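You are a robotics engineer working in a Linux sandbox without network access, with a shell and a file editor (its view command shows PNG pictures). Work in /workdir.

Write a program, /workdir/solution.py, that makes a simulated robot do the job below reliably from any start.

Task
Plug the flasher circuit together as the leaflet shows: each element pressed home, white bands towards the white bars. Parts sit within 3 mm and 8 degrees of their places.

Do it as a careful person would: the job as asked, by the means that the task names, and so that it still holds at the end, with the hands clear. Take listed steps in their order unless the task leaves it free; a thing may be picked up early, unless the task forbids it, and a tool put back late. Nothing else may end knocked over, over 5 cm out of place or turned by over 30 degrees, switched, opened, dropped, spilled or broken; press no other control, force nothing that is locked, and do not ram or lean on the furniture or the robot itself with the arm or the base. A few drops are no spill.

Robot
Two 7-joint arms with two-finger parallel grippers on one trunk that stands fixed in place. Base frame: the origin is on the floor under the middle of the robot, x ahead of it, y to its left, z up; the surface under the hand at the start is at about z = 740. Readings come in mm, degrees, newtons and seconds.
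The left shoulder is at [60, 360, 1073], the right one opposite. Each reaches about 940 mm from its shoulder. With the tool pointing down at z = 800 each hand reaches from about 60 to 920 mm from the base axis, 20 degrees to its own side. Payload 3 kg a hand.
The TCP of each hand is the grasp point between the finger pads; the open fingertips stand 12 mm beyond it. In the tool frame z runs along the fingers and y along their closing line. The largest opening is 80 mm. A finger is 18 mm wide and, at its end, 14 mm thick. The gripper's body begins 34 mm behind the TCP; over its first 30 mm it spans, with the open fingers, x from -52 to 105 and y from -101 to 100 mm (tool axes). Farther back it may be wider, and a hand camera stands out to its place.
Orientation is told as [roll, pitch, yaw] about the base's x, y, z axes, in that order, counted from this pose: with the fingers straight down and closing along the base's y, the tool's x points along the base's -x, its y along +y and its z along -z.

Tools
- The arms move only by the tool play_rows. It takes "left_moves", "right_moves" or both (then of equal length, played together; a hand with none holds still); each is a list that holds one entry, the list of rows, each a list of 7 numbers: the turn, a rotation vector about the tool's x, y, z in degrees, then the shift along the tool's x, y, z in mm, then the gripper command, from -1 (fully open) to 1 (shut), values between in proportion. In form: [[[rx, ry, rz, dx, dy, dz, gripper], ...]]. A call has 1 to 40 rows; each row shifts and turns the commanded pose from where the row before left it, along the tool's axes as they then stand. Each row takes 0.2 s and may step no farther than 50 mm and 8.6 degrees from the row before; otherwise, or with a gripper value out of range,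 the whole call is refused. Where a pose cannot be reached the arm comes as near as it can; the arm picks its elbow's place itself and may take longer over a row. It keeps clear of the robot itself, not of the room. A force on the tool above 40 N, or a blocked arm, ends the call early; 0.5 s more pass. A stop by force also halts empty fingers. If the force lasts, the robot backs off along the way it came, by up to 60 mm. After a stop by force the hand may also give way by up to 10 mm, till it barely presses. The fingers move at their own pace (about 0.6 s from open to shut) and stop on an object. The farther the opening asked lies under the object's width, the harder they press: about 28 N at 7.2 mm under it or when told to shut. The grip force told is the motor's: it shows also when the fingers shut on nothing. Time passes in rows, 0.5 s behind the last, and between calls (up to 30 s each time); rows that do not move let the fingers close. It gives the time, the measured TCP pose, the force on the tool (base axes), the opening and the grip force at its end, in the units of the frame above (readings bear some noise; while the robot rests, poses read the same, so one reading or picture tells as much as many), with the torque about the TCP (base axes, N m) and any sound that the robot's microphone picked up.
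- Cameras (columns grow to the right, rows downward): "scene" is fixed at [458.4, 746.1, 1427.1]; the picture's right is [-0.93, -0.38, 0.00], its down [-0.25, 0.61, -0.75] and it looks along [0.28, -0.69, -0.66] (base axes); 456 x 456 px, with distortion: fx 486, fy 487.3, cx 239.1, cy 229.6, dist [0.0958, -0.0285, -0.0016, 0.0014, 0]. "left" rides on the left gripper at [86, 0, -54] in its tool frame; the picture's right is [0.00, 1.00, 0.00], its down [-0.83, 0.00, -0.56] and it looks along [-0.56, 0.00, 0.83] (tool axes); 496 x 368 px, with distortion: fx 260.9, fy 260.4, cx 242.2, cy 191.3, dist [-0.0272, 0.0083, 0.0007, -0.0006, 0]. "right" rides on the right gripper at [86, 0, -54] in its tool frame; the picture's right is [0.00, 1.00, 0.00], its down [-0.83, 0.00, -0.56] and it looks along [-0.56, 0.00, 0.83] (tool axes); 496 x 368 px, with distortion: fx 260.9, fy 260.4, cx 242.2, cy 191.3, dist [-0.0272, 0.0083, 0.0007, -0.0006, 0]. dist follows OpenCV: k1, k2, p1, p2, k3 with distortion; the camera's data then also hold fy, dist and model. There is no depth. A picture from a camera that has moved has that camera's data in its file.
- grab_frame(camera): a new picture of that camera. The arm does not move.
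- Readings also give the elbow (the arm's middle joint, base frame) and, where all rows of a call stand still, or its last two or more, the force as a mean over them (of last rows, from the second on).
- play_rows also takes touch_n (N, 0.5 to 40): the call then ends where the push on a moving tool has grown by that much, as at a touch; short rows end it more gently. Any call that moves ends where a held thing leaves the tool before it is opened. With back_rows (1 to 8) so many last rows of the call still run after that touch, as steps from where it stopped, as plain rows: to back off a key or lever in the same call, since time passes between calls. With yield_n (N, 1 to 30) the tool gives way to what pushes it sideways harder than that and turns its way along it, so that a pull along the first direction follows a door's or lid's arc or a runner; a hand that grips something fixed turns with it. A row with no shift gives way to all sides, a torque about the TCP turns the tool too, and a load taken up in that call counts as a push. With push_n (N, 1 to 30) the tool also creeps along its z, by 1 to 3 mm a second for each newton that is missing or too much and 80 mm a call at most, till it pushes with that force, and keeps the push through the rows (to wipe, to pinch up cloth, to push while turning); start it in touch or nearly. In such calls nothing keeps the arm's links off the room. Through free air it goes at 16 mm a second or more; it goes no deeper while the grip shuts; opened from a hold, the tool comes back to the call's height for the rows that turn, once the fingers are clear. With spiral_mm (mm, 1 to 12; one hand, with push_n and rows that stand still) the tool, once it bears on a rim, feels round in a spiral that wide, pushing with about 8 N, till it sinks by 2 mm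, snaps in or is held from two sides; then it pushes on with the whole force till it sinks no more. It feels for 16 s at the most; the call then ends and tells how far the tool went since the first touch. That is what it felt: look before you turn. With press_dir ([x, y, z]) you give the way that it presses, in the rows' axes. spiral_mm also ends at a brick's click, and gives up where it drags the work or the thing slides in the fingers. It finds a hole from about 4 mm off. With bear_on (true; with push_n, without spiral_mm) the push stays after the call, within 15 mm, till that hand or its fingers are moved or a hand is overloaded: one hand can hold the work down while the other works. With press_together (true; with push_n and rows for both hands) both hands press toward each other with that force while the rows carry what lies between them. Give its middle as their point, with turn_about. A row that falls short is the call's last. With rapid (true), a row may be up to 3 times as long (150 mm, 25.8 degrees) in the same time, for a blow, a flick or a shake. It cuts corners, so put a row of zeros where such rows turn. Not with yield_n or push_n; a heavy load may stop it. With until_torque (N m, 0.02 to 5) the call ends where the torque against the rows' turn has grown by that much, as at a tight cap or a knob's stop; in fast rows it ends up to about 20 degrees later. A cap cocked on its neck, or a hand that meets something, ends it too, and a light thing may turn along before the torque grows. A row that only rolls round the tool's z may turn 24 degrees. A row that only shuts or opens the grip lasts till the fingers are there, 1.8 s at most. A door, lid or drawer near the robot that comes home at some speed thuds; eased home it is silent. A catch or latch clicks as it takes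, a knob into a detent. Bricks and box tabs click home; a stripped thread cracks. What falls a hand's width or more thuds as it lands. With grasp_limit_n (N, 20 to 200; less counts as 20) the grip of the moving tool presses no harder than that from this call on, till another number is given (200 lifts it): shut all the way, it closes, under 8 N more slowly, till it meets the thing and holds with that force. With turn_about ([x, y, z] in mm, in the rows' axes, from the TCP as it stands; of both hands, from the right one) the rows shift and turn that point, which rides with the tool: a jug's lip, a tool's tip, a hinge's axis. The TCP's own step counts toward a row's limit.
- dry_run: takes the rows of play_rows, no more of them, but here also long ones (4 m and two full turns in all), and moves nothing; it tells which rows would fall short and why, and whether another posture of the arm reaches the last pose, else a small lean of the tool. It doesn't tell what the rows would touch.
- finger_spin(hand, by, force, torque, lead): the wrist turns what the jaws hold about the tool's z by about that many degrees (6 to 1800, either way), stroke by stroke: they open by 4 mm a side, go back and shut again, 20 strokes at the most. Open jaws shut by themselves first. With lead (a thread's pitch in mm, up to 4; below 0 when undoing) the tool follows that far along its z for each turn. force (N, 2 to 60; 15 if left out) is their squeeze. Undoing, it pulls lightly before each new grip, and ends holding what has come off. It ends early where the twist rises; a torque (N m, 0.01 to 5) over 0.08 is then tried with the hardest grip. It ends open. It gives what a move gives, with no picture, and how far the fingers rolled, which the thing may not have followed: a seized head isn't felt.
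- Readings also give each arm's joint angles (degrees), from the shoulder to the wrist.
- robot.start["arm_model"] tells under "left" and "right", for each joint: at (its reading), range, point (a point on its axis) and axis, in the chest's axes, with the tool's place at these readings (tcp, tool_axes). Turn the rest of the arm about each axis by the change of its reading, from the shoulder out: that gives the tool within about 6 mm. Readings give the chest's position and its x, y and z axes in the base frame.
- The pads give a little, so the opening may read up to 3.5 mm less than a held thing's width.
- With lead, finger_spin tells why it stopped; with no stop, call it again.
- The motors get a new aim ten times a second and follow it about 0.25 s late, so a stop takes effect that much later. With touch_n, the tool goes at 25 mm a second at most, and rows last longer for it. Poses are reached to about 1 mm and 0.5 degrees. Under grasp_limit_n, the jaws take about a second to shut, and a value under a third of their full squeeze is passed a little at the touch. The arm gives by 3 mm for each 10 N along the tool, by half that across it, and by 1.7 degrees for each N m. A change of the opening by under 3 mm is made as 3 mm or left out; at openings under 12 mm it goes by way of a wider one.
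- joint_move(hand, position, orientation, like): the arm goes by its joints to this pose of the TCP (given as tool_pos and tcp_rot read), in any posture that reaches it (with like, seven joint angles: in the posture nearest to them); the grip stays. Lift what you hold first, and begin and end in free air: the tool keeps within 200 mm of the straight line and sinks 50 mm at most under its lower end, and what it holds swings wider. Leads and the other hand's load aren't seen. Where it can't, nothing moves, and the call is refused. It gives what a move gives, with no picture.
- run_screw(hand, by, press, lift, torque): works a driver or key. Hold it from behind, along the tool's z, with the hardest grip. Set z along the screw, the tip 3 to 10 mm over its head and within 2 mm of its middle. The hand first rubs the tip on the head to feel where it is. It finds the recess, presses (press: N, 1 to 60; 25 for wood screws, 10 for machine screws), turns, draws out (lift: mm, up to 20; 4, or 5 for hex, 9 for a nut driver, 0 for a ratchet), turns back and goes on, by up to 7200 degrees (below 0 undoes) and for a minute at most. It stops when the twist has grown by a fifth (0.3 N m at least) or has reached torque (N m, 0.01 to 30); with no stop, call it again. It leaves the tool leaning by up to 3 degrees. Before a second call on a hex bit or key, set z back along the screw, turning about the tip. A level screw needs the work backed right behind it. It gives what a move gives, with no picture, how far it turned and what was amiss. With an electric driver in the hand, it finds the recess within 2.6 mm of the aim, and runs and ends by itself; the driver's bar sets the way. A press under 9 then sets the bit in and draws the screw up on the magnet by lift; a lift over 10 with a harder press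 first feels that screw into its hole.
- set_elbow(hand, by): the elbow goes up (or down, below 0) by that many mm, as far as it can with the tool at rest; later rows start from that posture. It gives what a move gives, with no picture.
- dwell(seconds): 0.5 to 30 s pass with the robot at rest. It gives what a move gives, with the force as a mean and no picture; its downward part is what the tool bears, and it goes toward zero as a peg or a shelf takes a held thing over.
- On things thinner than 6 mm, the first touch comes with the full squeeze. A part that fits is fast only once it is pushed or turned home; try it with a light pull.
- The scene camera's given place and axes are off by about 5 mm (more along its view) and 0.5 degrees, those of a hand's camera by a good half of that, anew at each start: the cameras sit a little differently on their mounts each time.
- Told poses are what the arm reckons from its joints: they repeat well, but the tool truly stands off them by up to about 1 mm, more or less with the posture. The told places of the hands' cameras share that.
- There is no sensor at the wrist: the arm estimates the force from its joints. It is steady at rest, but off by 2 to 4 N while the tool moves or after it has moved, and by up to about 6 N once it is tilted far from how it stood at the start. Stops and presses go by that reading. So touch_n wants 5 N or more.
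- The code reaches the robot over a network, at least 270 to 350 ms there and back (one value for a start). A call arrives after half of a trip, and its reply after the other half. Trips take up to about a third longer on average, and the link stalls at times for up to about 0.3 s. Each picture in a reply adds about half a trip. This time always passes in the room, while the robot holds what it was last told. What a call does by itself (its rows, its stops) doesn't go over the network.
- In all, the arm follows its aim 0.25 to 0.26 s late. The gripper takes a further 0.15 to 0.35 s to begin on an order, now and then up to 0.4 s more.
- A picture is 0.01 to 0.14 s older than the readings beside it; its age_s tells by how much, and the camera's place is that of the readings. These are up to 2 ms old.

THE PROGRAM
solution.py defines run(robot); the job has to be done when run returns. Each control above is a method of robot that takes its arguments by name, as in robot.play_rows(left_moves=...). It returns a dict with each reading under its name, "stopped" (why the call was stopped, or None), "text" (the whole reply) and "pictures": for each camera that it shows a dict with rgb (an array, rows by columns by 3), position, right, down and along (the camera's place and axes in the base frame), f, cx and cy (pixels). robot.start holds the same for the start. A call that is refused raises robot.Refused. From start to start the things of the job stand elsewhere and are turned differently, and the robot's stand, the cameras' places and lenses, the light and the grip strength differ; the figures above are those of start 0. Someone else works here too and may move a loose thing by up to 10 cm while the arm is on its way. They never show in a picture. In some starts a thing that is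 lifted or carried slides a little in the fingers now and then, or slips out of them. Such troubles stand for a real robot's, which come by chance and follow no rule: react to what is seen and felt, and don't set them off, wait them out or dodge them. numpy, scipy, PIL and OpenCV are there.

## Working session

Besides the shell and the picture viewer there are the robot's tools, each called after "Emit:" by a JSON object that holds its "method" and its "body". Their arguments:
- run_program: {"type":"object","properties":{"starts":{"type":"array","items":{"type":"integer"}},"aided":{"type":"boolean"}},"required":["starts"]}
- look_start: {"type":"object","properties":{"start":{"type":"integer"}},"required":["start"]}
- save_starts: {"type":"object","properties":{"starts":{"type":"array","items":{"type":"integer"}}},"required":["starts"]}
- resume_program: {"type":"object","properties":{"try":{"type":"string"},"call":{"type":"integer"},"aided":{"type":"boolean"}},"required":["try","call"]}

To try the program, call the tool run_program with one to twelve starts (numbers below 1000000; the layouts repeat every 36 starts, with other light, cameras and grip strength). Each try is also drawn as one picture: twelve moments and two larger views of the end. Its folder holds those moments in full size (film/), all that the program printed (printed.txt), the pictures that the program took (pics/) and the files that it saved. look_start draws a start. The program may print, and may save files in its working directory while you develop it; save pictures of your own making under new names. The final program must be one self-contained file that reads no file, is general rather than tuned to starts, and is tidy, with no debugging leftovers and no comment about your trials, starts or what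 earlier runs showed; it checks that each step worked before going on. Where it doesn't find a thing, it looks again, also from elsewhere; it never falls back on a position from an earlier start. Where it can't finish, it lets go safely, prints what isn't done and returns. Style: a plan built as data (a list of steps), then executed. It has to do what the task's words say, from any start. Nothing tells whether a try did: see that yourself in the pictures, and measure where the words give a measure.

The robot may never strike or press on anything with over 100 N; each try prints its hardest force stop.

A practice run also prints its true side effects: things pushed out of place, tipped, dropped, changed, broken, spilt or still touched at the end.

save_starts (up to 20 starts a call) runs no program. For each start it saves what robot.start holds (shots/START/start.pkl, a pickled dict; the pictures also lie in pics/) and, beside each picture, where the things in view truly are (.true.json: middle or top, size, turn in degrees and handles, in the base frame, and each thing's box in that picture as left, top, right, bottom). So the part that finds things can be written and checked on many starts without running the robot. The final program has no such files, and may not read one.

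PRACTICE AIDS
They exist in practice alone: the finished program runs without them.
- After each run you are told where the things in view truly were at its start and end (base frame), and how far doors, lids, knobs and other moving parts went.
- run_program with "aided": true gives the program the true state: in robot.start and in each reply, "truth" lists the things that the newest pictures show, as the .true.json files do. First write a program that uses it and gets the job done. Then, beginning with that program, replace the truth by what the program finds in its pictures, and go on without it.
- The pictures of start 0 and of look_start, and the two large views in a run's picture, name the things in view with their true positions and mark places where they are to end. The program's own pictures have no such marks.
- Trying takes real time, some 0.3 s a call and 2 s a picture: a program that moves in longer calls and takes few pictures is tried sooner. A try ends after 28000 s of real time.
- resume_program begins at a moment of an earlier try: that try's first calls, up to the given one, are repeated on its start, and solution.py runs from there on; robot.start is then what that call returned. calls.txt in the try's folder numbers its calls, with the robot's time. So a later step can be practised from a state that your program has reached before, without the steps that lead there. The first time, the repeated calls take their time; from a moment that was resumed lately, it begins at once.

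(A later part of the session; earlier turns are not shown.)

```bash
cd /workdir; ls -t *.py | head -30; for f in exp2.py exp3.py exp4.py exp5.py; do echo "== $f"; cat $f | cut -c1-260; done; for r in 021 022 023 024; do echo == $r; head -c 2500 runs/${r}_start9/printed.txt; done
```

```text
solution.py
t_shove.py
exp6.py
devhook.py
wx.py
t_hold.py
exp5.py
t.py
lg.py
mock.py
build.py
exp4.py
t_stat.py
rec.py
exp3.py
exp2.py
t_ref.py
exp1.py
t_plan.py
t_fit.py
t_see.py
t_why.py
t_hard.py
dev.py
t_search.py
t_rows.py
t_pro.py
t_ba.py
t_off.py
collect.py
== exp2.py
from t_plan import *
def rows_along(arms,side,q,goal):
    ch=arms.chains[side];qs=np.linspace(arms.joints(side),q,120);T=ch.forward(qs)[0]
    g=shift(-arms.offsets[side])@goal
    e0,e1=difference(T[0],arms.aims[side]),difference(T[-1],g)
    T=[t@nudge(e0*(1-s)+e1*s) for t,s in zip(T,np.linspace(0,1,120))]
    d=np.array([difference(a,b) for a,b in zip(T,T[1:])])
    way=np.r_[0,np.cumsum(np.maximum(norm(d[:,:3])/44,norm(d[:,3:])/7.6))]
    n=int(way[-1])+1;idx=np.searchsorted(way,np.linspace(0,way[-1],n+1)-1e-9)
    steps=[difference(T[a],T[b]) for a,b in zip(idx,idx[1:])]
    return [s/k for s in steps for k in [int(max(norm(s[:3])/49,norm(s[3:])/8.5))+1] for _ in range(k)]
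def run(robot):
    s=int(os.getcwd().split('start')[-1]);pl,P=load(s);rng=np.random.default_rng(s);mode='rows' if s in (1,15,31) else 'joint'
    arms=Arms(robot);t0=time.time();sol=np.r_[pl.fixed,boxes_of(P)]
    def move(tag,side,goal,q):
        q0=arms.joints(side);t=arms.state['time_s'];shape=gripper(arms.gap(side))
        if not arms.passable(side,q0,q,shape,sol):
            print(tag,side,'not passable');arms.travel(side,goal,q,sol);return
        how='joint'
        if mode=='rows' or not arms.swing(side,goal,q):
            steps=rows_along(arms,side,q,goal);how=f'rows{len(steps)}'
            if mode!='rows':
                if arms.swing(side,goal,q): how='again';steps=[]
                else:
                    r=robot.dry_run(**{side+'_moves':[[[*map(float,x[3:]),*map(float,x[:3]),-1.] for x in steps[:40]]]});print('   dry:',r['text'][:300])
            for k in range(0,len(steps),40):
                st=arms.play(side,steps[k:k+40])
                if st or 'short' in arms.state['text'] or 'reach' in arms.state['text']: print('   ',st,arms.state['text'][:300])
        e=difference(arms.tool(side),goal)
        print(tag,side,how,f'{arms.state["time_s"]-t:.1f}s err {norm(e[:3]):.1f} {norm(e[3:]):.1f}',np.degrees(q0).round().astype(int),np.degrees(q).round().astype(int),np.degrees(arms.joints(side)-q).round().astype(int))
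        if norm(e[:3])>3: arms.aims[side]=arms.told(side)
    def park(h):
        T=tool_pose((420,440*OUTWARD[h],980),(0,0,0));move('park',h,T,arms.chains[h].solve(T)[0][0])
    for h in SIDES: park(h)
    spot=pl.free_spots(P)[0]
    for case in range(9):
      try:
        step=int(rng.integers(16));kind=LEAFLET[step][0];er=Errand(pl,kind,place_of(step),P)
        part=Part(kind,shift(spot+kind.half[1]*Z)@turn(Z,rng.choice([90,270,rng.uniform(0,360)]))@turn(X,rng.choice([90,-90])))
        c,m=er.route(part)
        if len(m)<3 or m[1][0]!='pass' or m[-1][0]!='plug': continue
        o=m[0][1];g=o.side;t=OTHER[g];T=shift(0,0,70)@o.pose@o.grasp.pose
        print(kind.name,o.grasp.family,m[1][1].family)
        move('pick',g,T,arms.chains[g].follow(o.q[None],T[None])[0][0])
        at,gq,tq=pl.meeting(g,o.grasp,m[1][1],boxes_of(P))
        move('give',g,at@o.grasp.pose,gq)
        R=at@m[1][1].pose@shift(0,0,-80);move('take',t,R,arms.chains[t].follow(tq[None],R[None])[0][0])
        arms.glide(g,arms.tool(g)@shift(0,0,-60));park(g)
        o=m[2][1];T=shift(0,0,70)@o.pose@o.grasp.pose
        if m[2][0]=='plug': move('plug',t,T,arms.chains[t].follow(o.q[None],T[None])[0][0])
        park(t)
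      except Trouble as e: print('TROUBLE',e)
      if time.time()-t0>600: break
    print(arms.state['time_s'],time.time()-t0)
    for k in range(30): print()
== exp3.py
from t_plan import *
def mkarms(robot,s):
    st=pickle.load(open(f'/workdir/shots/{s}/start.pkl','rb'))
    class R: start=st
    arms=Arms(R);arms.robot=robot;arms.state=robot.start;arms.aims={h:arms.told(h) for h in SIDES}
    _,arms.mounts,arms.offsets=pickle.load(open(sorted(glob.glob(f'/workdir/runs/*_start{s}/cal.pkl'))[-1],'rb'))
    for h in SIDES: arms.openings[h]=0. if arms.state[h+'_grasp_force']>10 else arms.gap(h)
    return arms
def run(robot):
    s=31;pl,P=load(s);arms=mkarms(robot,s);side='right';ch=arms.chains[side]
    print(list(robot.start),np.degrees(arms.joints(side)).round(),arms.told(side)[:3,3],arms.gap(side))
    spot=pl.free_spots(P)[0];kind=LINK;er=Errand(pl,kind,place_of(0),P)
    T=shift(spot+6*Z)@turn(Z,90)@turn(X,-90)
    o=next(o for o in pl.picks(Part(kind,T),boxes_of(P)) if o.side==side and o.grasp.family==(0,105,-1))
    c,m=er.onward(side,o.grasp);at,gq,tq=pl.meeting(side,o.grasp,m[0][1],boxes_of(P))
    G=at@o.grasp.pose;home=arms.tool(side),arms.joints(side)
    def jm(tag,goal,q,back=True):
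        rpy=Rotation.from_matrix(goal[:3,:3]@DOWN).as_euler('xyz',degrees=True)
        try:
            arms.state=robot.joint_move(hand=side,position=goal[:3,3].tolist(),orientation=rpy.tolist(),**({} if q is None else dict(like=np.degrees(q).tolist())))
            arms.aims[side]=goal
            print(tag,'ok',np.degrees(arms.joints(side)).round(),arms.state['time_s'],arms.state['stopped'])
            if back: jm('  back',*home,False)
            return True
        except robot.Refused as e: print(tag,'REFUSED',e);return False
    print(G[:3,3],tilt(G),np.degrees(gq).round())
    for k in range(2): jm('same',G,gq)
    for d in ((0,0,10),(0,0,40),(0,-40,0),(2,0,0),(0,0,-3)):
        H=shift(*d)@G;jm(str(d),H,ch.follow(gq[None],H[None])[0][0])
    for sh in (.5,.8,.95,1):
        q=home[1]+sh*(gq-home[1]);jm(f'share {sh}',ch.forward(q[None])[0][0],q,False)
    print(arms.state['text'][:200]);print('='*1200)
== exp4.py
from exp3 import *
def run(robot):
    arms=mkarms(robot,31);side='left';T=arms.tool(side);print(T[:3,3],arms.gap(side),arms.state['left_wrist_force'])
    for up in (2,4,6,8,10,13,16,20,30):
        st=arms.glide(side,shift(0,0,up)@T,pace=2);r=robot.dwell(seconds=.5)
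        print(up,(arms.tool(side)-T)[:3,3].round(1),r['left_wrist_force'],arms.gap(side),arms.state.get('heard'),st)
    robot.grab_frame(camera='scene');print('='*1500)
== exp5.py
import os,re,json,pickle
from dev import *
T={9:(CAPACITOR,65,275,89),10:(FUSE,58,-200,91),29:(YELLOW,81,-200,89),1:(TRANSISTOR,76,-285,87),11:(TRANSISTOR,119,190,87),34:(TRANSISTOR,19,211,87)}
def F(arms,side): return np.array(arms.state[side+'_wrist_force']),np.array(arms.state[side+'_ft_torque'])
def run(robot):
    s=int(re.search(r'start(\d+)',os.getcwd())[1])%36;kind,x,y,yaw=T[s]
    job=Job(robot);arms=job.arms;job.find_the_board();shots=job.views
    for side in SIDES: shots+=[(side,v) for v in job.tour(side,BOARD_LOOKS)]
    job.board,arms.mounts,arms.offsets=calibrate(shots,job.board);job.planner=Planner(arms.chains,job.board)
    part=Part(kind,job.board@shift(x,y,0)@turn(Z,yaw))
    views=job.close_ups(part.at,165)
    free=fit(views,kind,part.at,job.board,boxes_of([]));print('free fit up',free.pose[2,:3],free.score,free.margin)
    part=refit(views,part,np.eye(3),np.array([3,3,2,2,2,6.]),job.board,boxes_of([]));print('at',apply(inv(job.board),part.at),part.pose[:3,0],part.score,part.margin)
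    o=[o for o in job.planner.picks(part,boxes_of([])) if o.grasp.family[0]==0];o=min(o,key=lambda o:o.cost+tilt(o.pose@o.grasp.pose)/10);side=o.side
    tool=part.pose@o.grasp.pose;print(side,o.grasp.family)
    arms.grip(side,o.opening);job.hover(side,tool@shift(0,0,-STROKE),o.q)
    arms.glide(side,tool@shift(0,0,-STROKE),tool,touch_n=8);print('round',*F(arms,side))
    print('gap',arms.grip(side,0),*F(arms,side));V=[job.look(side)]
    pickle.dump(dict(board=job.board,mounts=arms.mounts,offsets=arms.offsets,lens=arms.lens_shifts,side=side,tool=tool,part=part.pose,o=o.opening),open(f'/workdir/wedge{s}.pkl','wb'))
    for k in (2,4,6,9,14,20):
        arms.glide(side,shift(0,0,k)@tool);arms.play(side,np.zeros((3,6)));print(k,round(arms.tool(side)[2,3]-tool[2,3],1),*F(arms,side),arms.gap(side))
        if k in(9,20): V.append(job.look(side))
    cv2.imwrite(f'/workdir/v/w{s}.png',np.hstack([v.rgb[::-1,::-1,::-1] for v in V]))
    arms.glide(side,tool,touch_n=8)
== 021
[('capac', [715.0, 200.0, 768.0], 89.0, 0), ('link ', [682.0, 236.0, 752.0], -81.0, 90)]
4 [-0.11 -0.64  0.11] [-3.3 -0.8 -1. ] [ 0.1  -0.09  0.14] None [('capac', [715.0, 200.0, 767.0], 90.0, 0), ('link ', [682.0, 236.0, 752.0], -81.0, 90)]
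7 [-2.31 -1.24 -1.09] [-10.    1.3   1.5] [-0.25  0.05 -0.04] None [('capac', [716.0, 200.0, 767.0], 90.0, 0), ('link ', [683.0, 236.0, 752.0], -81.0, 90)]
10 [-3.21 -1.04 -1.29] [-12.   -0.2  -0.8] [ 0.09 -0.04  0.3 ] None [('capac', [718.0, 200.0, 767.0], 89.0, 0), ('link ', [684.0, 236.0, 752.0], -81.0, 90)]
13 [-3.41 -1.14 -0.79] [-11.7   0.4  -3.6] [-0.19 -0.42  0.09] None [('capac', [721.0, 200.0, 767.0], 89.0, 0), ('link ', [686.0, 236.0, 752.0], -81.0, 90)]
16 [-3.31 -1.64 -1.09] [-12.8   1.9   1.4] [-0.21  0.09  0.07] None [('capac', [724.0, 200.0, 767.0], 89.0, 0), ('link ', [688.0, 236.0, 752.0], -81.0, 90)]
20 [-3.81 -1.54 -0.69] [-13.5   1.4   0.9] [-0.4   0.03  0.03] None [('capac', [728.0, 200.0, 767.0], 89.0, 0), ('link ', [690.0, 236.0, 752.0], -81.0, 90)]
25 [-3.41 -2.04 -0.29] [-15.8   1.5   1.9] [-0.03 -0.06  0.14] None [('capac', [733.0, 199.0, 767.0], 89.0, 0), ('link ', [694.0, 236.0, 752.0], -81.0, 90)]
30 [ 1.59 -0.24 -0.69] [-15.1   1.7  -0.5] [-0.28 -0.07  0.15] None [('capac', [743.0, 198.0, 767.0], 88.0, 0), ('link ', [702.0, 236.0, 752.0], -82.0, 90)]
[('capac', [744.0, 198.0, 768.0], 88.0, 0), ('link ', [704.0, 236.0, 752.0], -82.0, 90)]
== 022
[('capac', [715.0, 200.0, 768.0], 89.0, 0), ('link ', [682.0, 236.0, 752.0], -81.0, 90)]
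3 [-0.41 -0.24 -0.39] [-7.7  6.4  5.9] [0.52 0.37 0.29] None [('capac', [715.0, 200.0, 767.0], 90.0, 0), ('link ', [682.0, 236.0, 752.0], -81.0, 90)]
4 [-0.91  0.66 -0.59] [-4.8  0.8  0. ] [-0.05 -0.12  0.02] None [('capac', [716.0, 200.0, 767.0], 90.0, 0), ('link ', [683.0, 236.0, 752.0], -81.0, 90)]
5 [-1.01  0.16 -0.69] [-4.9  1.7 -2.9] [-0.19  0.01  0.04] None [('capac', [717.0, 200.0, 767.0], 90.0, 1), ('link ', [683.0, 236.0, 752.0], -81.0, 90)]
6 [-1.41 -0.24 -0.29] [-4.   1.8 -1.6] [-0.3  -0.27  0.07] None [('capac', [718.0, 200.0, 767.0], 90.0, 1), ('link ', [683.0, 236.0, 752.0], -81.0, 90)]
7 [-1.31 -0.24 -0.29] [-8.1 -2.7  0. ] [-0.53  0.37 -0.01] None [('capac', [718.0, 200.0, 767.0], 90.0, 1), ('link ', [683.0, 236.0, 752.0], -81.0, 90)]
8 [-1.41 -0.04 -0.39] [-6.5  0.1 -1.6] [-0.52 -0.09  0.16] None [('capac', [719.0, 200.0, 767.0], 90.0, 1), ('link ', [683.0, 236.0, 752.0], -81.0, 90)]
9 [-1.51 -0.24 -0.79] [-5.3 -0.1 -0.4] [-0.07 -0.08  0.03] None [('capac', [720.0, 200.0, 767.0], 90.0, 1), ('link ', [683.0, 236.0, 752.0], -81.0, 90)]
10 [-1.81 -0.14 -0.39] [-8.7  3.3  0.1] [-0.01  0.08  0.13] None [('capac', [721.0, 200.0, 767.0], 90.0, 1), ('link ', [684.0, 236.0, 752.0], -81.0, 90)]
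12 [-2.61 -0.54 -1.19] [-6.6  0.9 -2.8] [-0.26 -0.24  0.07] None [('capac', [722.0, 200.0, 767.0], 90.0, 1), ('link ', [684.0, 236.0, 752.0], -81.0, 90)]
[('capac', [722.0, 200.0, 768.0], 90.0, 0), ('link ', [684.0, 236.0, 752.0], -81.0, 90)]
== 023
[[  33.56   46.3   -15.77  120.2    13.66  -22.58 -168.09]] [0.43] [0.77 0.   0.64]
[('capac', [715.0, 200.0, 768.0], 89.0, 0), ('link ', [682.0, 236.0, 752.0], -81.0, 90)]
[-0.36  0.54 -0.3   0.13 -0.   -0.15] [ 0.5  1.  -2. ] [-0.22 -0.14  0.15]
10 3.8 [ 0.63  0.66 -0.1 ] [-1.3  1.7 -1.4] [-0.29 -0.19 -0.03] stopped in row 15 (left hand): the force on the tool passed its limit at 40 N (the reading [('capac', [716.0, 200.0, 767.0], 90.0, 0), ('link ', [683.0, 236.0, 752.0], -81.0, 90)]
15 2.5 [ 1.93 -1.34  0.1 ] [ 0.   1.8 -0.1] [-0.33 -0.04  0.21] stopped in row 6 (left hand): the force on the tool passed its limit at 40 N (the readings [('capac', [718.0, 200.0, 767.0], 90.0, 0), ('link ', [684.0, 236.0, 752.0], -81.0, 90)]
15 2.3 [ 2.23 -1.64 -0.3 ] [-1.7  1.7  0.6] [-0.28 -0.12  0.  ] stopped in row 5 (left hand): the force on the tool passed its limit at 40 N (the readings [('capac', [718.0, 200.0, 767.0], 90.0, 0), ('link ', [685.0, 236.0, 752.0], -81.0, 90)]
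20 2.3 [ 4.43 -1.94 -0.1 ] [-4.2 -0.3  0.5] [0.   0.01 0.15] stopped in row 5 (left hand): the force on the tool passed its limit at 40 N (the readings [('capac', [720.0, 200.0, 767.0], 90.0, 0), ('link ', [686.0, 236.0, 752.0], -81.0, 90)]
20 2.2 [ 4.93 -1.54 -0.1 ] [-1.6  1.5 -2.1] [-0.18 -0.34  0.21] stopped in row 4 (left hand): the force on the tool passed its limit at 40 N (the readings [('capac', [721.0, 200.0, 767.0], 90.0, 0), ('link ', [686.0, 236.0, 752.0], -81.0, 90)]
20 2.0 [ 5.63 -3.54 -0.2 ] [-2.9  1.3  0.3] [-0.34 -0.18  0.06] stopped in row 3 (left hand): the force on the tool passed its limit at 40 N (the readings [('capac', [721.0, 200.0, 767.0], 90.0, 1), ('link ', [687.0, 236.0, 752.0], -81.0, 90)]
22 1.9 [ 5.93 -3.14 -0.1 ] [-3.1  3.2  0.7] [-0.41 -0.15 -0.05] stopped in row 3 (left hand): the force on the tool passed its limit at 40 N (the readings [('capac', [722.0, 200.0, 767.0], 90.0, 1), ('link ', [687.0, 236.0, 752.0], -81.0, 90)]
22 2.1 [ 6.23 -3.54  0.4 ] [-0.7  1.  -0.4] [-0.32 -0.28  0.28] stopped in row 4 (left hand): the force on the tool passed its limit at 40 N (the readings [('capac', [722.0, 200.0, 767.0], 90.0, 0), ('link ', [687.0, 236.0, 752.0], -81.0, 90)]
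[('capac', [722.0, 200.0, 767.0], 90.0, 0), ('link ', [687.0, 236.0, 752.0], -81.0, 90)]
== 024
[[ 42.75  46.61  -0.    98.     0.    35.39 -47.25]] [0.] [-0. -1.  0.]
Traceback (most recent call last):
  File "/workdir/exp6.py", line 9, in run
    arms.grip(other,0);job.go(other,shift(0,0,50)@hold,q[0],alone=False)
                       ~~~~~~^^^^^^^^^^^^^^^^^^^^^^^^^^^^^^^^^^^^^^^^^^^
  File "/workdir/src/60_job.py", line 61, in go
    self.arms.travel(side, tool, q, self.solids(side), self.load(side))
    ~~~~~~~~~~~~~~~~^^^^^^^^^^^^^^^^^^^^^^^^^^^^^^^^^^^^^^^^^^^^^^^^^^^
  File "/workdir/src/50_arms.py", line 126, in travel
    raise Trouble(f"no clear way for the {side} arm")
dev.Trouble: no clear way for the right arm
```

```bash
cd /workdir; grep -n "push_n" runs/028_start9/calls.txt | cut -c1-200; wc -l runs/028_start9/calls.txt; head -5 runs/028_start9/calls.txt | cut -c1-200; grep -v "search\|fit" runs/028_start9/log.txt | sed -n 1,45p | cut -c1-230
```

```text
364 runs/028_start9/calls.txt
1 1.6 s joint_move
2 2.0 s grab_frame
3 3.7 s joint_move
4 4.1 s grab_frame
5 6.2 s joint_move
   86.5 board [650.2 -75.3 770. ] -0.09 {'left': array([-0.2, -0.1, -0.1]), 'right': array([0.2, 0.1, 0.1])}
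   86.5     examine
  116.8     examine
  134.3     comb
  134.3   capacitor: slide it off its rail
  138.0       shut left 0.0
  148.3       shut right 0.0
  156.7       play right stopped: stopped in row 3 (right hand): the force on the tool changed by as much as was asked; the commanded pose now lies on the row's line, as far along as the tool got heard None [-1.9 -2.   0.6] [-115.
  158.6       press 25 None heard None | None | z 760.8 [-8.8 -9.5 24.8]
  176.2       play left stopped: stopped in row 39 (left hand): the force on the tool changed by as much as was asked; the commanded pose now lies on the row's line, as far along as the tool got heard None [-4.5  2.1  2.3] [ 49.5 
  176.2       shove at [ 49.5 274.2   6.8] [-4.5  2.1  2.3] [-4.3 -7.4 24.6]
  187.2       play left stopped: stopped in row 6 (left hand): the force on the tool changed by as much as was asked; the commanded pose now lies on the row's line, as far along as the tool got heard None [-4.4  2.2  2.3] [ 52.3 2
  187.2       shove at [ 52.3 274.9   6.1] [-4.4  2.2  2.3] [-4.7 -7.5 25.1]
  200.3       play left stopped: stopped in row 16 (left hand): the force on the tool changed by as much as was asked; the commanded pose now lies on the row's line, as far along as the tool got heard None [-7.8  2.   4.4] [ 56.  
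  200.3       shove at [ 56.  273.4   4. ] [-7.8  2.   4.4] [-2.8 -5.5 23.8]
  209.0       play left stopped: stopped in row 39 (left hand): the force on the tool changed by as much as was asked; the commanded pose now lies on the row's line, as far along as the tool got heard None [-5.5  3.   4.2] [ 58.  
  209.0       shove at [ 58.  272.9   4.2] [-5.5  3.   4.2] [-1.9 -4.7 24.1]
  215.8       play left stopped: stopped in row 29 (left hand): the force on the tool changed by as much as was asked; the commanded pose now lies on the row's line, as far along as the tool got heard None [-3.7  1.3 -0.1] [ 59.2 
  215.8       shove at [ 59.2 273.5   3.6] [-3.7  1.3 -0.1] [-1.5 -4.5 23.5]
  223.0       play left stopped: stopped in row 31 (left hand): the force on the tool changed by as much as was asked; the commanded pose now lies on the row's line, as far along as the tool got heard None [-3.1  1.  -1. ] [ 60.6 
  223.0       shove at [ 60.6 273.1   3.4] [-3.1  1.  -1. ] [-4.9 -7.5 28.3]
  230.7       play left stopped: stopped in row 34 (left hand): the force on the tool changed by as much as was asked; the commanded pose now lies on the row's line, as far along as the tool got heard None [-2.6  1.1  1.2] [ 62.1 
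  230.7       shove at [ 62.1 273.6   4.2] [-2.6  1.1  1.2] [-2.5 -5.4 25.7]
  247.5       play left stopped: stopped in row 35 (left hand): the force on the tool changed by as much as was asked; the commanded pose now lies on the row's line, as far along as the tool got heard None [-6.9 -0.8  1.2] [ 67.9 
  247.5       shove at [ 67.9 272.9   3.4] [-6.9 -0.8  1.2] [ 1.2 -3.3 24.5]
  256.2       play left stopped: stopped in row 39 (left hand): the force on the tool changed by as much as was asked; the commanded pose now lies on the row's line, as far along as the tool got heard None [-3.4 -0.3 -3.2] [ 70.2 
  256.2       shove at [ 70.2 273.6   3.5] [-3.4 -0.3 -3.2] [ 1.  -3.2 25.2]
  262.9       play left stopped: stopped in row 29 (left hand): the force on the tool changed by as much as was asked; the commanded pose now lies on the row's line, as far along as the tool got heard None [-4.   2.2 -1.6] [ 71.2 
  262.9       shove at [ 71.2 274.1   3.4] [-4.   2.2 -1.6] [ 0.8 -3.4 25.6]
  278.3       play left stopped: stopped in row 28 (left hand): the force on the tool changed by as much as was asked; the commanded pose now lies on the row's line, as far along as the tool got heard None [-4.4 -0.8  1.7] [ 76.5 
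  278.3       shove at [ 76.5 273.    3.5] [-4.4 -0.8  1.7] [ 2.7 -2.5 26.3]
  287.1       play left stopped: stopped in row 40 (left hand): the force on the tool changed by as much as was asked; the commanded pose now lies on the row's line, as far along as the tool got heard None [-3.9  2.1  0.4] [ 78.6 
  287.1       shove at [ 78.6 273.3   3.4] [-3.9  2.1  0.4] [ 2.8 -1.8 26.1]
  384.7 board [653.9 -74.2 770.2] -0.6 {'left': array([-0.2, -0.2, -0.2]), 'right': array([0.2, 0.2, 0.1])}
  384.7     examine
  412.5     examine
  429.4     comb
  429.4   capacitor: slide it off its rail
  432.3       shut left 0.0
  443.3       shut right 0.0
  449.6       play right stopped: stopped in row 3 (right hand): the force on the tool changed by as much as was asked; the commanded pose now lies on the row's line, as far along as the tool got heard None [-2.  -0.8  1.5] [-101.
  451.5       press 25 None heard None | None | z 763.2 [-7.4 -7.4 25.1]
  469.5       play left stopped: stopped in row 40 (left hand): the force on the tool changed by as much as was asked; the commanded pose now lies on the row's line, as far along as the tool got heard None [-4.   0.9  0.8] [ 77.3 
  469.5       shove at [ 77.3 274.    3.5] [-4.   0.9  0.8] [-5.2 -5.8 24.3]
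  478.3       play left stopped: stopped in row 40 (left hand): the force on the tool changed by as much as was asked; the commanded pose now lies on the row's line, as far along as the tool got heard None [-2.2  2.4 -0.8] [ 79.  
```

```bash
cd /workdir; for s in 9 10 29; do echo == $s; grep -c "passed its limit" runs/028_start$s/log.txt;  grep -c "changed by as much" runs/028_start$s/log.txt; done; grep -v "search\|fit\|play.*changed by" runs/028_start29/log.txt | sed -n 1,40p | cut -c1-330 | sed 's/the force on the tool passed its limit at 40 N/40N/' | cut -c1-250; cat t_shove.py
```

```text
== 9
1
38
== 10
3
34
== 29
5
1
   86.5 board [700.3  24.9 770. ] -0.05 {'left': array([ 0.1, -0.3, -0. ]), 'right': array([-0.1,  0.3,  0. ])}
   86.5     examine
  118.0     comb
  118.0   yellow resistor: slide it off its rail
  121.3       shut right 0.0
  134.0       shut left 0.0
  142.1       press 25 None heard None | None | z 762.8 [-7.2  7.3 25. ]
  156.1       play right stopped: stopped in row 22 (right hand): 40N (the readings are from after the stop); the commanded pose is now the measured one heard None [-3.1  1.  -0.2] [  62.  -197.9    4.6]
  156.1       shove at [  62.  -197.9    4.6] [-3.1  1.  -0.2] [-0.2  0.   5.2]
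  158.8       play right stopped: stopped in row 10 (right hand): 40N (the readings are from after the stop); the commanded pose is now the measured one heard None [ 0.2  0.3 -2.1] [  61.9 -198.7    4.4]
  158.8       shove at [  61.9 -198.7    4.4] [ 0.2  0.3 -2.1] [ 1.  -0.6  2.2]
  166.5       play right stopped: stopped in row 35 (right hand): 40N (the readings are from after the stop); the commanded pose is now the measured one heard None [ 0.2  1.2 -2.2] [  64.3 -197.7    4.3]
  166.5       shove at [  64.3 -197.7    4.3] [ 0.2  1.2 -2.2] [ 0.7 -0.8  1.3]
  169.7       play right stopped: stopped in row 12 (right hand): 40N (the readings are from after the stop); the commanded pose is now the measured one heard None [ 0.3  0.7 -2.6] [  64.3 -197.1    4.4]
  169.7       shove at [  64.3 -197.1    4.4] [ 0.3  0.7 -2.6] [ 0.6 -0.8  1.3]
  249.9       play right stopped: stopped in row 40 (right hand): 40N (the readings are from after the stop); the commanded pose is now the measured one heard None [-7.7 -5.1  0.8] [ 122.1 -193.7   15.3]
  249.9       shove at [ 122.1 -193.7   15.3] [-7.7 -5.1  0.8] [ 0.6 -3.3 -0.2]
  269.8       shove at [ 127.1 -201.1    6.2] [-23.6   7.3   0.8] [ 0.4 -3.   0. ]
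  280.9       shove at [ 132.8 -200.3    5.8] [-30.7   3.2  -2.3] [-0.2 -2.7  0. ]
  281.9       shove at [ 133.3 -200.7    6. ] [-30.2   1.8  -2.2] [-0.1 -2.6  0. ]
  283.0       shove at [ 133.7 -200.9    6. ] [-26.8   1.7  -0.7] [-0.2 -2.5  0. ]
  284.0       shove at [ 134.2 -201.4    6.1] [-24.   -0.3  -2.6] [-0.1 -2.6  0.1]
  285.1       shove at [ 134.8 -201.3    6.4] [-22.9  -0.7  -3.2] [ 0.  -2.6  0. ]
  286.1       shove at [ 135.1 -201.4    6.9] [-20.4   2.3  -3.7] [-0.1 -2.7  0. ]
  376.7 Step free_the_rails failed: too few clear pictures of the board
  380.4 Not done: link at (80, -45), link at (-78, -45), yellow resistor at (48, 25), yellow resistor at (48, -115), orange resistor at (48, -22), orange resistor at (48, -68), capacitor at (-22, -10), capacitor at (-22, -80), transistor at (-54, 25)
  380.4 END wall 624 cpu 24
from dev import *
import json
from wx import T
for s in (9,10,29):
    st=pickle.load(open(f'shots/{s}/start.pkl','rb'));B=shift(*pickle.load(open('boards.pkl','rb'))[s],770);pl=Planner({h:Chain(st,h) for h in SIDES},B)
    kind,x,y,yaw=T[s];part=Part(kind,B@shift(x,y,-1)@turn(Z,yaw));obs=[]
    for t in json.load(open(f'shots/{s}/pics/000_scene.true.json'))['things']:
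        c=np.array(t['centre'])
        if norm(c-part.at)>10:
            obs.append(shift(*c[:2],0)@turn(Z,t['yaw'])@box(19,19,t['foot_top_z']))
            if abs(c[1]-part.at[1])<140: print('   ',t['name'],apply(inv(B),c))
    obs=np.array(obs);print(s,pl.astride(part))
    for side,tools,q in pl.shoves(part):
        t0=time.time();r=pl.steadier(side,tools,q,np.r_[obs,part.boxes])
        print(side,apply(inv(B),tools[[0,-1],:3,3]).ravel(),tools[0,:3,0],clearance(tools,gripper(0.),obs).min(),None if r is None else (apply(inv(B),r[:3,3]),r[:3,0],tilt(r)),round(time.time()-t0,1))
```

```bash
cd /workdir; grep -v "search\|fit\|play.*changed by" runs/028_start10/log.txt | sed 's/the force on the tool passed its limit at 40 N/40N/' | cut -c1-130 | sed -n 1,62p
```

```text
   91.8 board [650.  -24.9 769.9] -0.07 {'left': array([ 0.1,  0.2, -0. ]), 'right': array([-0.1, -0.2,  0.1])}
   91.8     examine
  120.8     comb
  120.8   fuse: slide it off its rail
  120.8   capacitor, right hand: pick, pass, lay
  120.8     pick [ 118.6 -199.8   -0.9] up[-0.  0.  1.] (1, 0, -1, 0) w18.0 open28 rough=False cost0.1 tilt1
  137.8       shut right 17.5
  139.7     pass (0, 240, 1, 0)
  159.7       shut left 35.6
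  166.7     lay [-210.1   84.7  -20.2] up[0. 1. 0.]
  177.4       shut right 0.0
  190.1       shut left 0.0
  200.3       press 25 None heard None | None | z 760.9 [-7.5  4.8 25.7]
  221.2       shove at [  44.5 -198.4    3.4] [-3.2 -0.3  1.3] [-6.   3.5 25.7]
  230.4       shove at [  46.5 -197.2    3.3] [-2.7  1.4  0.2] [-5.   2.6 25.3]
  239.0       shove at [  48.2 -198.2    4.3] [-6.1 -1.4  2.9] [-3.6  1.9 24.2]
  247.4       shove at [  49.9 -197.5    3.3] [-2.9  1.   0.6] [-3.3  1.3 23.8]
  255.9       shove at [  51.7 -198.3    3.2] [-4.   0.7  1.5] [-2.8  1.2 24.9]
  263.3       shove at [  52.9 -198.2    3.1] [-5.1  0.5  2.1] [-2.1  0.7 24.5]
  276.4       shove at [  56.7 -197.     3. ] [-7.6  5.3  3.5] [-1.   1.5 25.3]
  283.6       shove at [  58.  -199.2    3. ] [-5.5  1.1  0.5] [-1.4  2.2 26.2]
  291.6       shove at [  59.6 -199.     3.2] [-5.9 -0.9  1.2] [ 1.3 -0.9 23. ]
  298.1       shove at [  60.7 -197.7    3.2] [-5.3  1.4  2.4] [-0.3  0.2 26. ]
  306.3       shove at [  62.4 -197.2    3.4] [-3.1  1.2 -0.1] [ 0.6 -0.6 25.5]
  313.5       shove at [  63.8 -197.4    3.2] [-4.9  1.3  2.8] [ 0.5 -0.3 25.8]
  414.2 board [653.5 -25.5 769.9] 0.26 {'left': array([0.1, 0.2, 0. ]), 'right': array([-0.1, -0.2,  0. ])}
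  414.2     examine
  439.7     comb
  439.7   fuse: slide it off its rail
  443.1       shut right 0.0
  452.6       shut left 0.0
  461.9       press 25 None heard None | None | z 761.0 [-8.3  4.  25.3]
  478.4       shove at [  62.6 -199.3    6.2] [-1.8  0.9 -0.7] [-6.1  1.  24.6]
  491.6       shove at [  66.  -199.4    3.4] [-4.4 -0.2  2.1] [-6.4  0.9 25.9]
  501.0       shove at [  68.5 -197.6    3.4] [-6.   1.1  1.7] [-5.4  0.5 25.6]
  509.6       shove at [  70.1 -197.7    3.2] [-8.5  5.1  9.1] [-4.8  0.1 26.1]
  517.2       shove at [  71.7 -198.3    3.5] [-3.1  1.1 -0.1] [-3.9 -0.9 25.3]
  541.0       play right stopped: stopped in row 26 (right hand): the force on the tool passed its limit at 41 N (the readings are
  541.0       shove at [  82.7 -198.5    3.4] [-9.4  2.9  2.2] [-0.2 -0.9  4.2]
  554.1       shove at [  87.2 -197.5    3.3] [-6.4 -0.2  1.7] [ 0.  -1.5  4.7]
  563.1       shove at [  89.5 -198.1    2.8] [-3.4 -0.5  1.3] [ 0.  -1.8  4.8]
  570.7       shove at [  90.9 -198.1    2.8] [-3.8 -0.6  1.1] [-0.6 -2.5  3. ]
  577.8       shove at [  92.4 -198.1    2.9] [-4.3  0.4  3.5] [-0.6 -1.7  2.9]
  586.3       shove at [  94.3 -197.7    2.7] [-3.8 -0.8  2.4] [-0.6 -2.7  2.5]
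  594.4       shove at [  96.2 -198.3    2.6] [-4.7  0.9  2.4] [-0.7 -2.3  2.4]
  689.5 board [658.3 -26.2 770.1] 0.72 {'left': array([ 0.1,  0.2, -0.1]), 'right': array([-0.1, -0.2,  0.1])}
  689.5     examine
  718.1     examine
  735.6     comb
  735.6   fuse: slide it off its rail
  738.8       shut right 0.0
  747.0       shut left 0.0
  756.1       press 25 None heard None | None | z 760.9 [-7.6  4.3 24.6]
  772.6       shove at [  93.  -199.7    6.4] [-0.4  0.9 -0.3] [-6.6  5.5 26.2]
  781.6       shove at [  95.2 -198.9    5.3] [-3.7  0.1  0.7] [-5.   3.2 24.7]
  794.2       shove at [  98.2 -197.7    3.2] [-4.7  1.6  2. ] [-3.5  2.  24.6]
  810.4       shove at [ 104.  -196.6    3.1] [-11.7   6.3   6.6] [-1.9  2.1 25.4]
  819.9       shove at [ 106.5 -197.3    3.2] [-4.3  2.1  2.1] [-1.3  1.3 25.4]
  828.1       shove at [ 108.4 -198.     2.6] [-1.9  0.5  0.7] [-1.   1.2 25.5]
  836.4       shove at [ 110.  -198.3    3. ] [-3.6  0.9  0. ] [ 0.4  0.1 24.5]
  845.6       shove at [ 112.4 -198.6    2.8] [-4.5  0.2  1.3] [ 0.5 -0.1 24.8]
  854.4       shove at [ 114.1 -198.     2.6] [-6.   1.3  1. ] [ 0.1  0.8 26.2]
```

```bash
cd /workdir; ls runs/028_start29 runs/028_start29/film; cat runs/028_start29/printed.txt | head -20; ls runs/028_start29/pics | tail -5
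```

```text
runs/028_start29:
calls.txt
film
film.png
log.pkl
log.txt
pics
printed.txt
solution.py

runs/028_start29/film:
00_0s.png
01_17s.png
02_34s.png
03_54s.png
04_71s.png
05_105s.png
06_137s.png
07_179s.png
08_232s.png
09_282s.png
10_333s.png
11_381s.png
=
185_right.png
188_right.json
188_right.png
190_right.json
190_right.png
```

View /workdir/runs/028_start29/film.png

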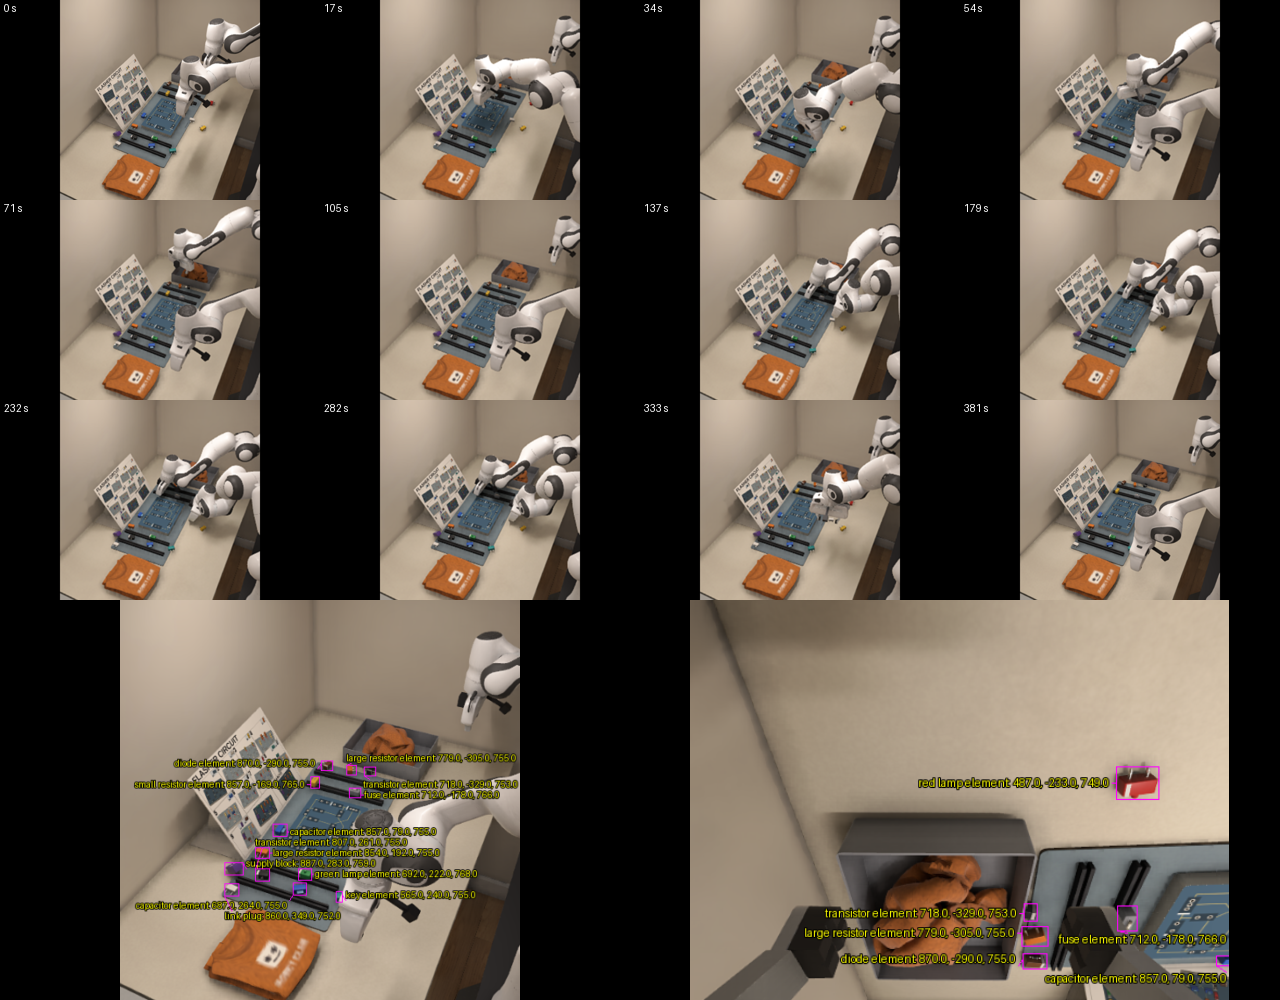

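```bash
cd /workdir; grep -n "FIXED\|SURROUNDINGS" src/*.py mock.py dev.py | cut -c1-170; cat src/20_board.py | sed -n 1,101p
```

```text
src/15_kit.py:97:SURROUNDINGS = [
src/30_sight.py:10:GROUND_OF = np.array([GROUNDS.index(name if name in GROUNDS else "other") for name, _ in SURROUNDINGS] + [-1])
src/30_sight.py:11:FIXED = np.array([shape for _, shape in SURROUNDINGS])
src/30_sight.py:38:    depth, index = cast(origin, rays, board @ FIXED)
src/30_sight.py:113:        self.solids = np.r_[board @ FIXED, others]
src/30_sight.py:189:        ground = FIXED[GROUND_OF[:-1] < 4]
src/30_sight.py:303:    supports = board @ FIXED[GROUND_OF[:-1] < 5]
src/30_sight.py:400:            chosen = clear_views(views, at, np.r_[board @ FIXED, nearby])
src/40_plan.py:105:        self.chains, self.board, self.fixed = chains, board, board @ FIXED
mock.py:17:        m.T={h:tool_pose(m.start[h+'_tool_pos'],m.start[h+'_tcp_rot']) for h in SIDES};m.gap=dict.fromkeys(SIDES,80.);m.ask=dict(m.gap);m.t=0;m.ev=[];m.fixed=m


# ---------------------------------------------------------------- the board

def ring_kernel(step):
    r = step * np.hypot(*np.mgrid[-round(7 / step):round(7 / step) + 1, -round(7 / step):round(7 / step) + 1])
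    ring, rest = (r > 2.6) & (r < 4.2), (r < 2) | ((r > 5) & (r < 6))
    return cv2.GaussianBlur(np.float32(ring / ring.sum() - rest / rest.sum()), (0, 0), 0.4 / step)


def flatten(view, plane, xs, ys):
    """How bright the view shows a grid on a plane (on a log scale), and where it shows it at all."""
    pixels = view.project(apply(plane, np.stack(np.meshgrid(xs, ys, [0.0], indexing="ij"), -1)[:, :, 0]))
    return np.log(sample(view.rgb.min(2).astype(np.float32), pixels) + 10), view.inside(pixels)


def find_board(views):
    """The board's pose to a few mm from its pattern of bright rings, or None."""
    plane, step = shift(0, 0, BOARD_TOP), 2.0
    xs, ys = np.arange(300, 1100, step), np.arange(-500, 500, step)
    spots = []
    for view in views:
        bright, seen = flatten(view, plane, xs, ys)
        spots.append(np.clip(cv2.GaussianBlur(bright, (0, 0), 1.5) - cv2.GaussianBlur(bright, (0, 0), 3.5), -0.1, 0.2) * seen)
    best, margin = (0.12, None), 80
    for yaw in range(-12, 13, 2):
        cells = np.round(apply(turn(Z, yaw), SOCKETS)[:, :2] / step).astype(int) + margin
        votes = [sum(s[i:i - 2 * margin, j:j - 2 * margin] for i, j in cells) / len(cells) for s in spots]
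        votes = cv2.GaussianBlur(sum(cv2.dilate(v, np.ones((5, 5))) for v in votes), (0, 0), 2)
        i, j = np.unravel_index(votes.argmax(), votes.shape)
        if votes[i, j] > best[0]:
            best = votes[i, j], shift(xs[i + margin], ys[j + margin], BOARD_TOP) @ turn(Z, yaw)
    return best[1]


def find_rings(view, board, reach=12.0):
    """Which of the board's sockets the view shows, and at which pixels."""
    step = 0.4
    xs, ys = np.arange(-112, 112, step), np.arange(-150, 150, step)
    bright, seen = flatten(view, board, xs, ys)
    score = cv2.filter2D(bright, -1, ring_kernel(step)) * cv2.erode(np.uint8(seen), np.ones((31, 31)))
    peak = (score == cv2.dilate(score, np.ones((15, 15)))) & (score > 0.4)
    i, j = np.nonzero(peak[1:-1, 1:-1])
    i, j = i + 1, j + 1
    if not len(i):
        return np.zeros(0, int), np.zeros((0, 2))
    offset = [0.5 * (a - b) / (a + b - 2 * score[i, j] - 1e-9)
              for a, b in ((score[i - 1, j], score[i + 1, j]), (score[i, j - 1], score[i, j + 1]))]
    found = np.c_[xs[i] + step * offset[0], ys[j] + step * offset[1]]
    shifts = (found[:, None] - SOCKETS[:, :2]).reshape(-1, 2)
    shifts = np.r_[shifts[norm(shifts) < reach], np.zeros((1, 2))]
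    misses = norm(found[:, None, None] - SOCKETS[:, None, :2] - shifts).min(0)
    expected = SOCKETS[:, :2] + shifts[np.exp(-(misses / 3) ** 2).sum(0).argmax()]
    for limit in (3.5, 2.5, 1.5):
        distance = norm(found[:, None] - expected)
        which = np.flatnonzero(distance.min(0) < limit)
        points = found[distance.argmin(0)[which]]
        if len(which) >= 8:
            basis = np.c_[SOCKETS[:, :2], np.full(len(SOCKETS), 100.0)]
            expected += basis @ np.linalg.solve(basis[which].T @ basis[which] + 50 * np.eye(3), basis[which].T @ (points - expected[which]))
    return which, view.project(apply(board, np.c_[points, np.zeros(len(points))]))


def rings_due(view, board, solids):
    """Which of the board's sockets the view should show, past these solids."""
    eye, rims = view.camera[:3, 3], apply(board, SOCKETS[:, None] + 5 * CORNERS[::2] * [1, 1, 0])
    free = cast(eye, unit(rims - eye), np.r_[view.hands, solids])[0] > norm(rims - eye)
    return np.flatnonzero((free & view.inside(view.project(rims), 8)).all(1))


def register(view, board, which, pixels, slack=(0.6, 0.15)):
    """The camera pose that puts the sockets on the rings seen, not far from the one expected."""
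    points, spread = apply(board, SOCKETS[which]), np.repeat(slack, 3)

    def misses(step):
        return np.r_[(view.project(points, view.camera @ nudge(step)) - pixels).ravel() / 0.15, step / spread]

    return view.camera @ nudge(least_squares(misses, np.zeros(6), loss="soft_l1").x)


def calibrate(shots, board):
    """From (hand, view) pairs of the board: its pose, and each hand's camera mount and offset."""
    seen = []
    for side, view in shots:
        which, pixels = find_rings(view, board)
        if len(which) >= 16:
            seen.append((SIDES.index(side), view.tool, register(view, board, which, pixels, (20, 3))))
    if min(sum(k == hand for k, _, _ in seen) for hand in (0, 1)) < 3:
        raise Trouble("too few clear pictures of the board")

    def unpack(x):
        return (board @ nudge(np.r_[x[:3], 0, 0, x[3]]), [MOUNT @ nudge(m) for m in x[4:16].reshape(2, 6)],
                x[16:].reshape(2, 3))

    def misses(x):
        better, mounts, offsets = unpack(x)
        steps = [difference(shift(offsets[k]) @ tool @ mounts[k], better @ inv(board) @ camera) for k, tool, camera in seen]
        return np.r_[(steps / np.repeat([0.25, 0.06], 3)).ravel(), x[2] / 1.0, x[4:16] / ([2, 2, 5, 0.5, 0.5, 0.5] * 2), x[16:] / 0.5]

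    better, mounts, offsets = unpack(least_squares(misses, np.zeros(22), loss="soft_l1").x)
    return better, dict(zip(SIDES, mounts)), dict(zip(SIDES, offsets))
```

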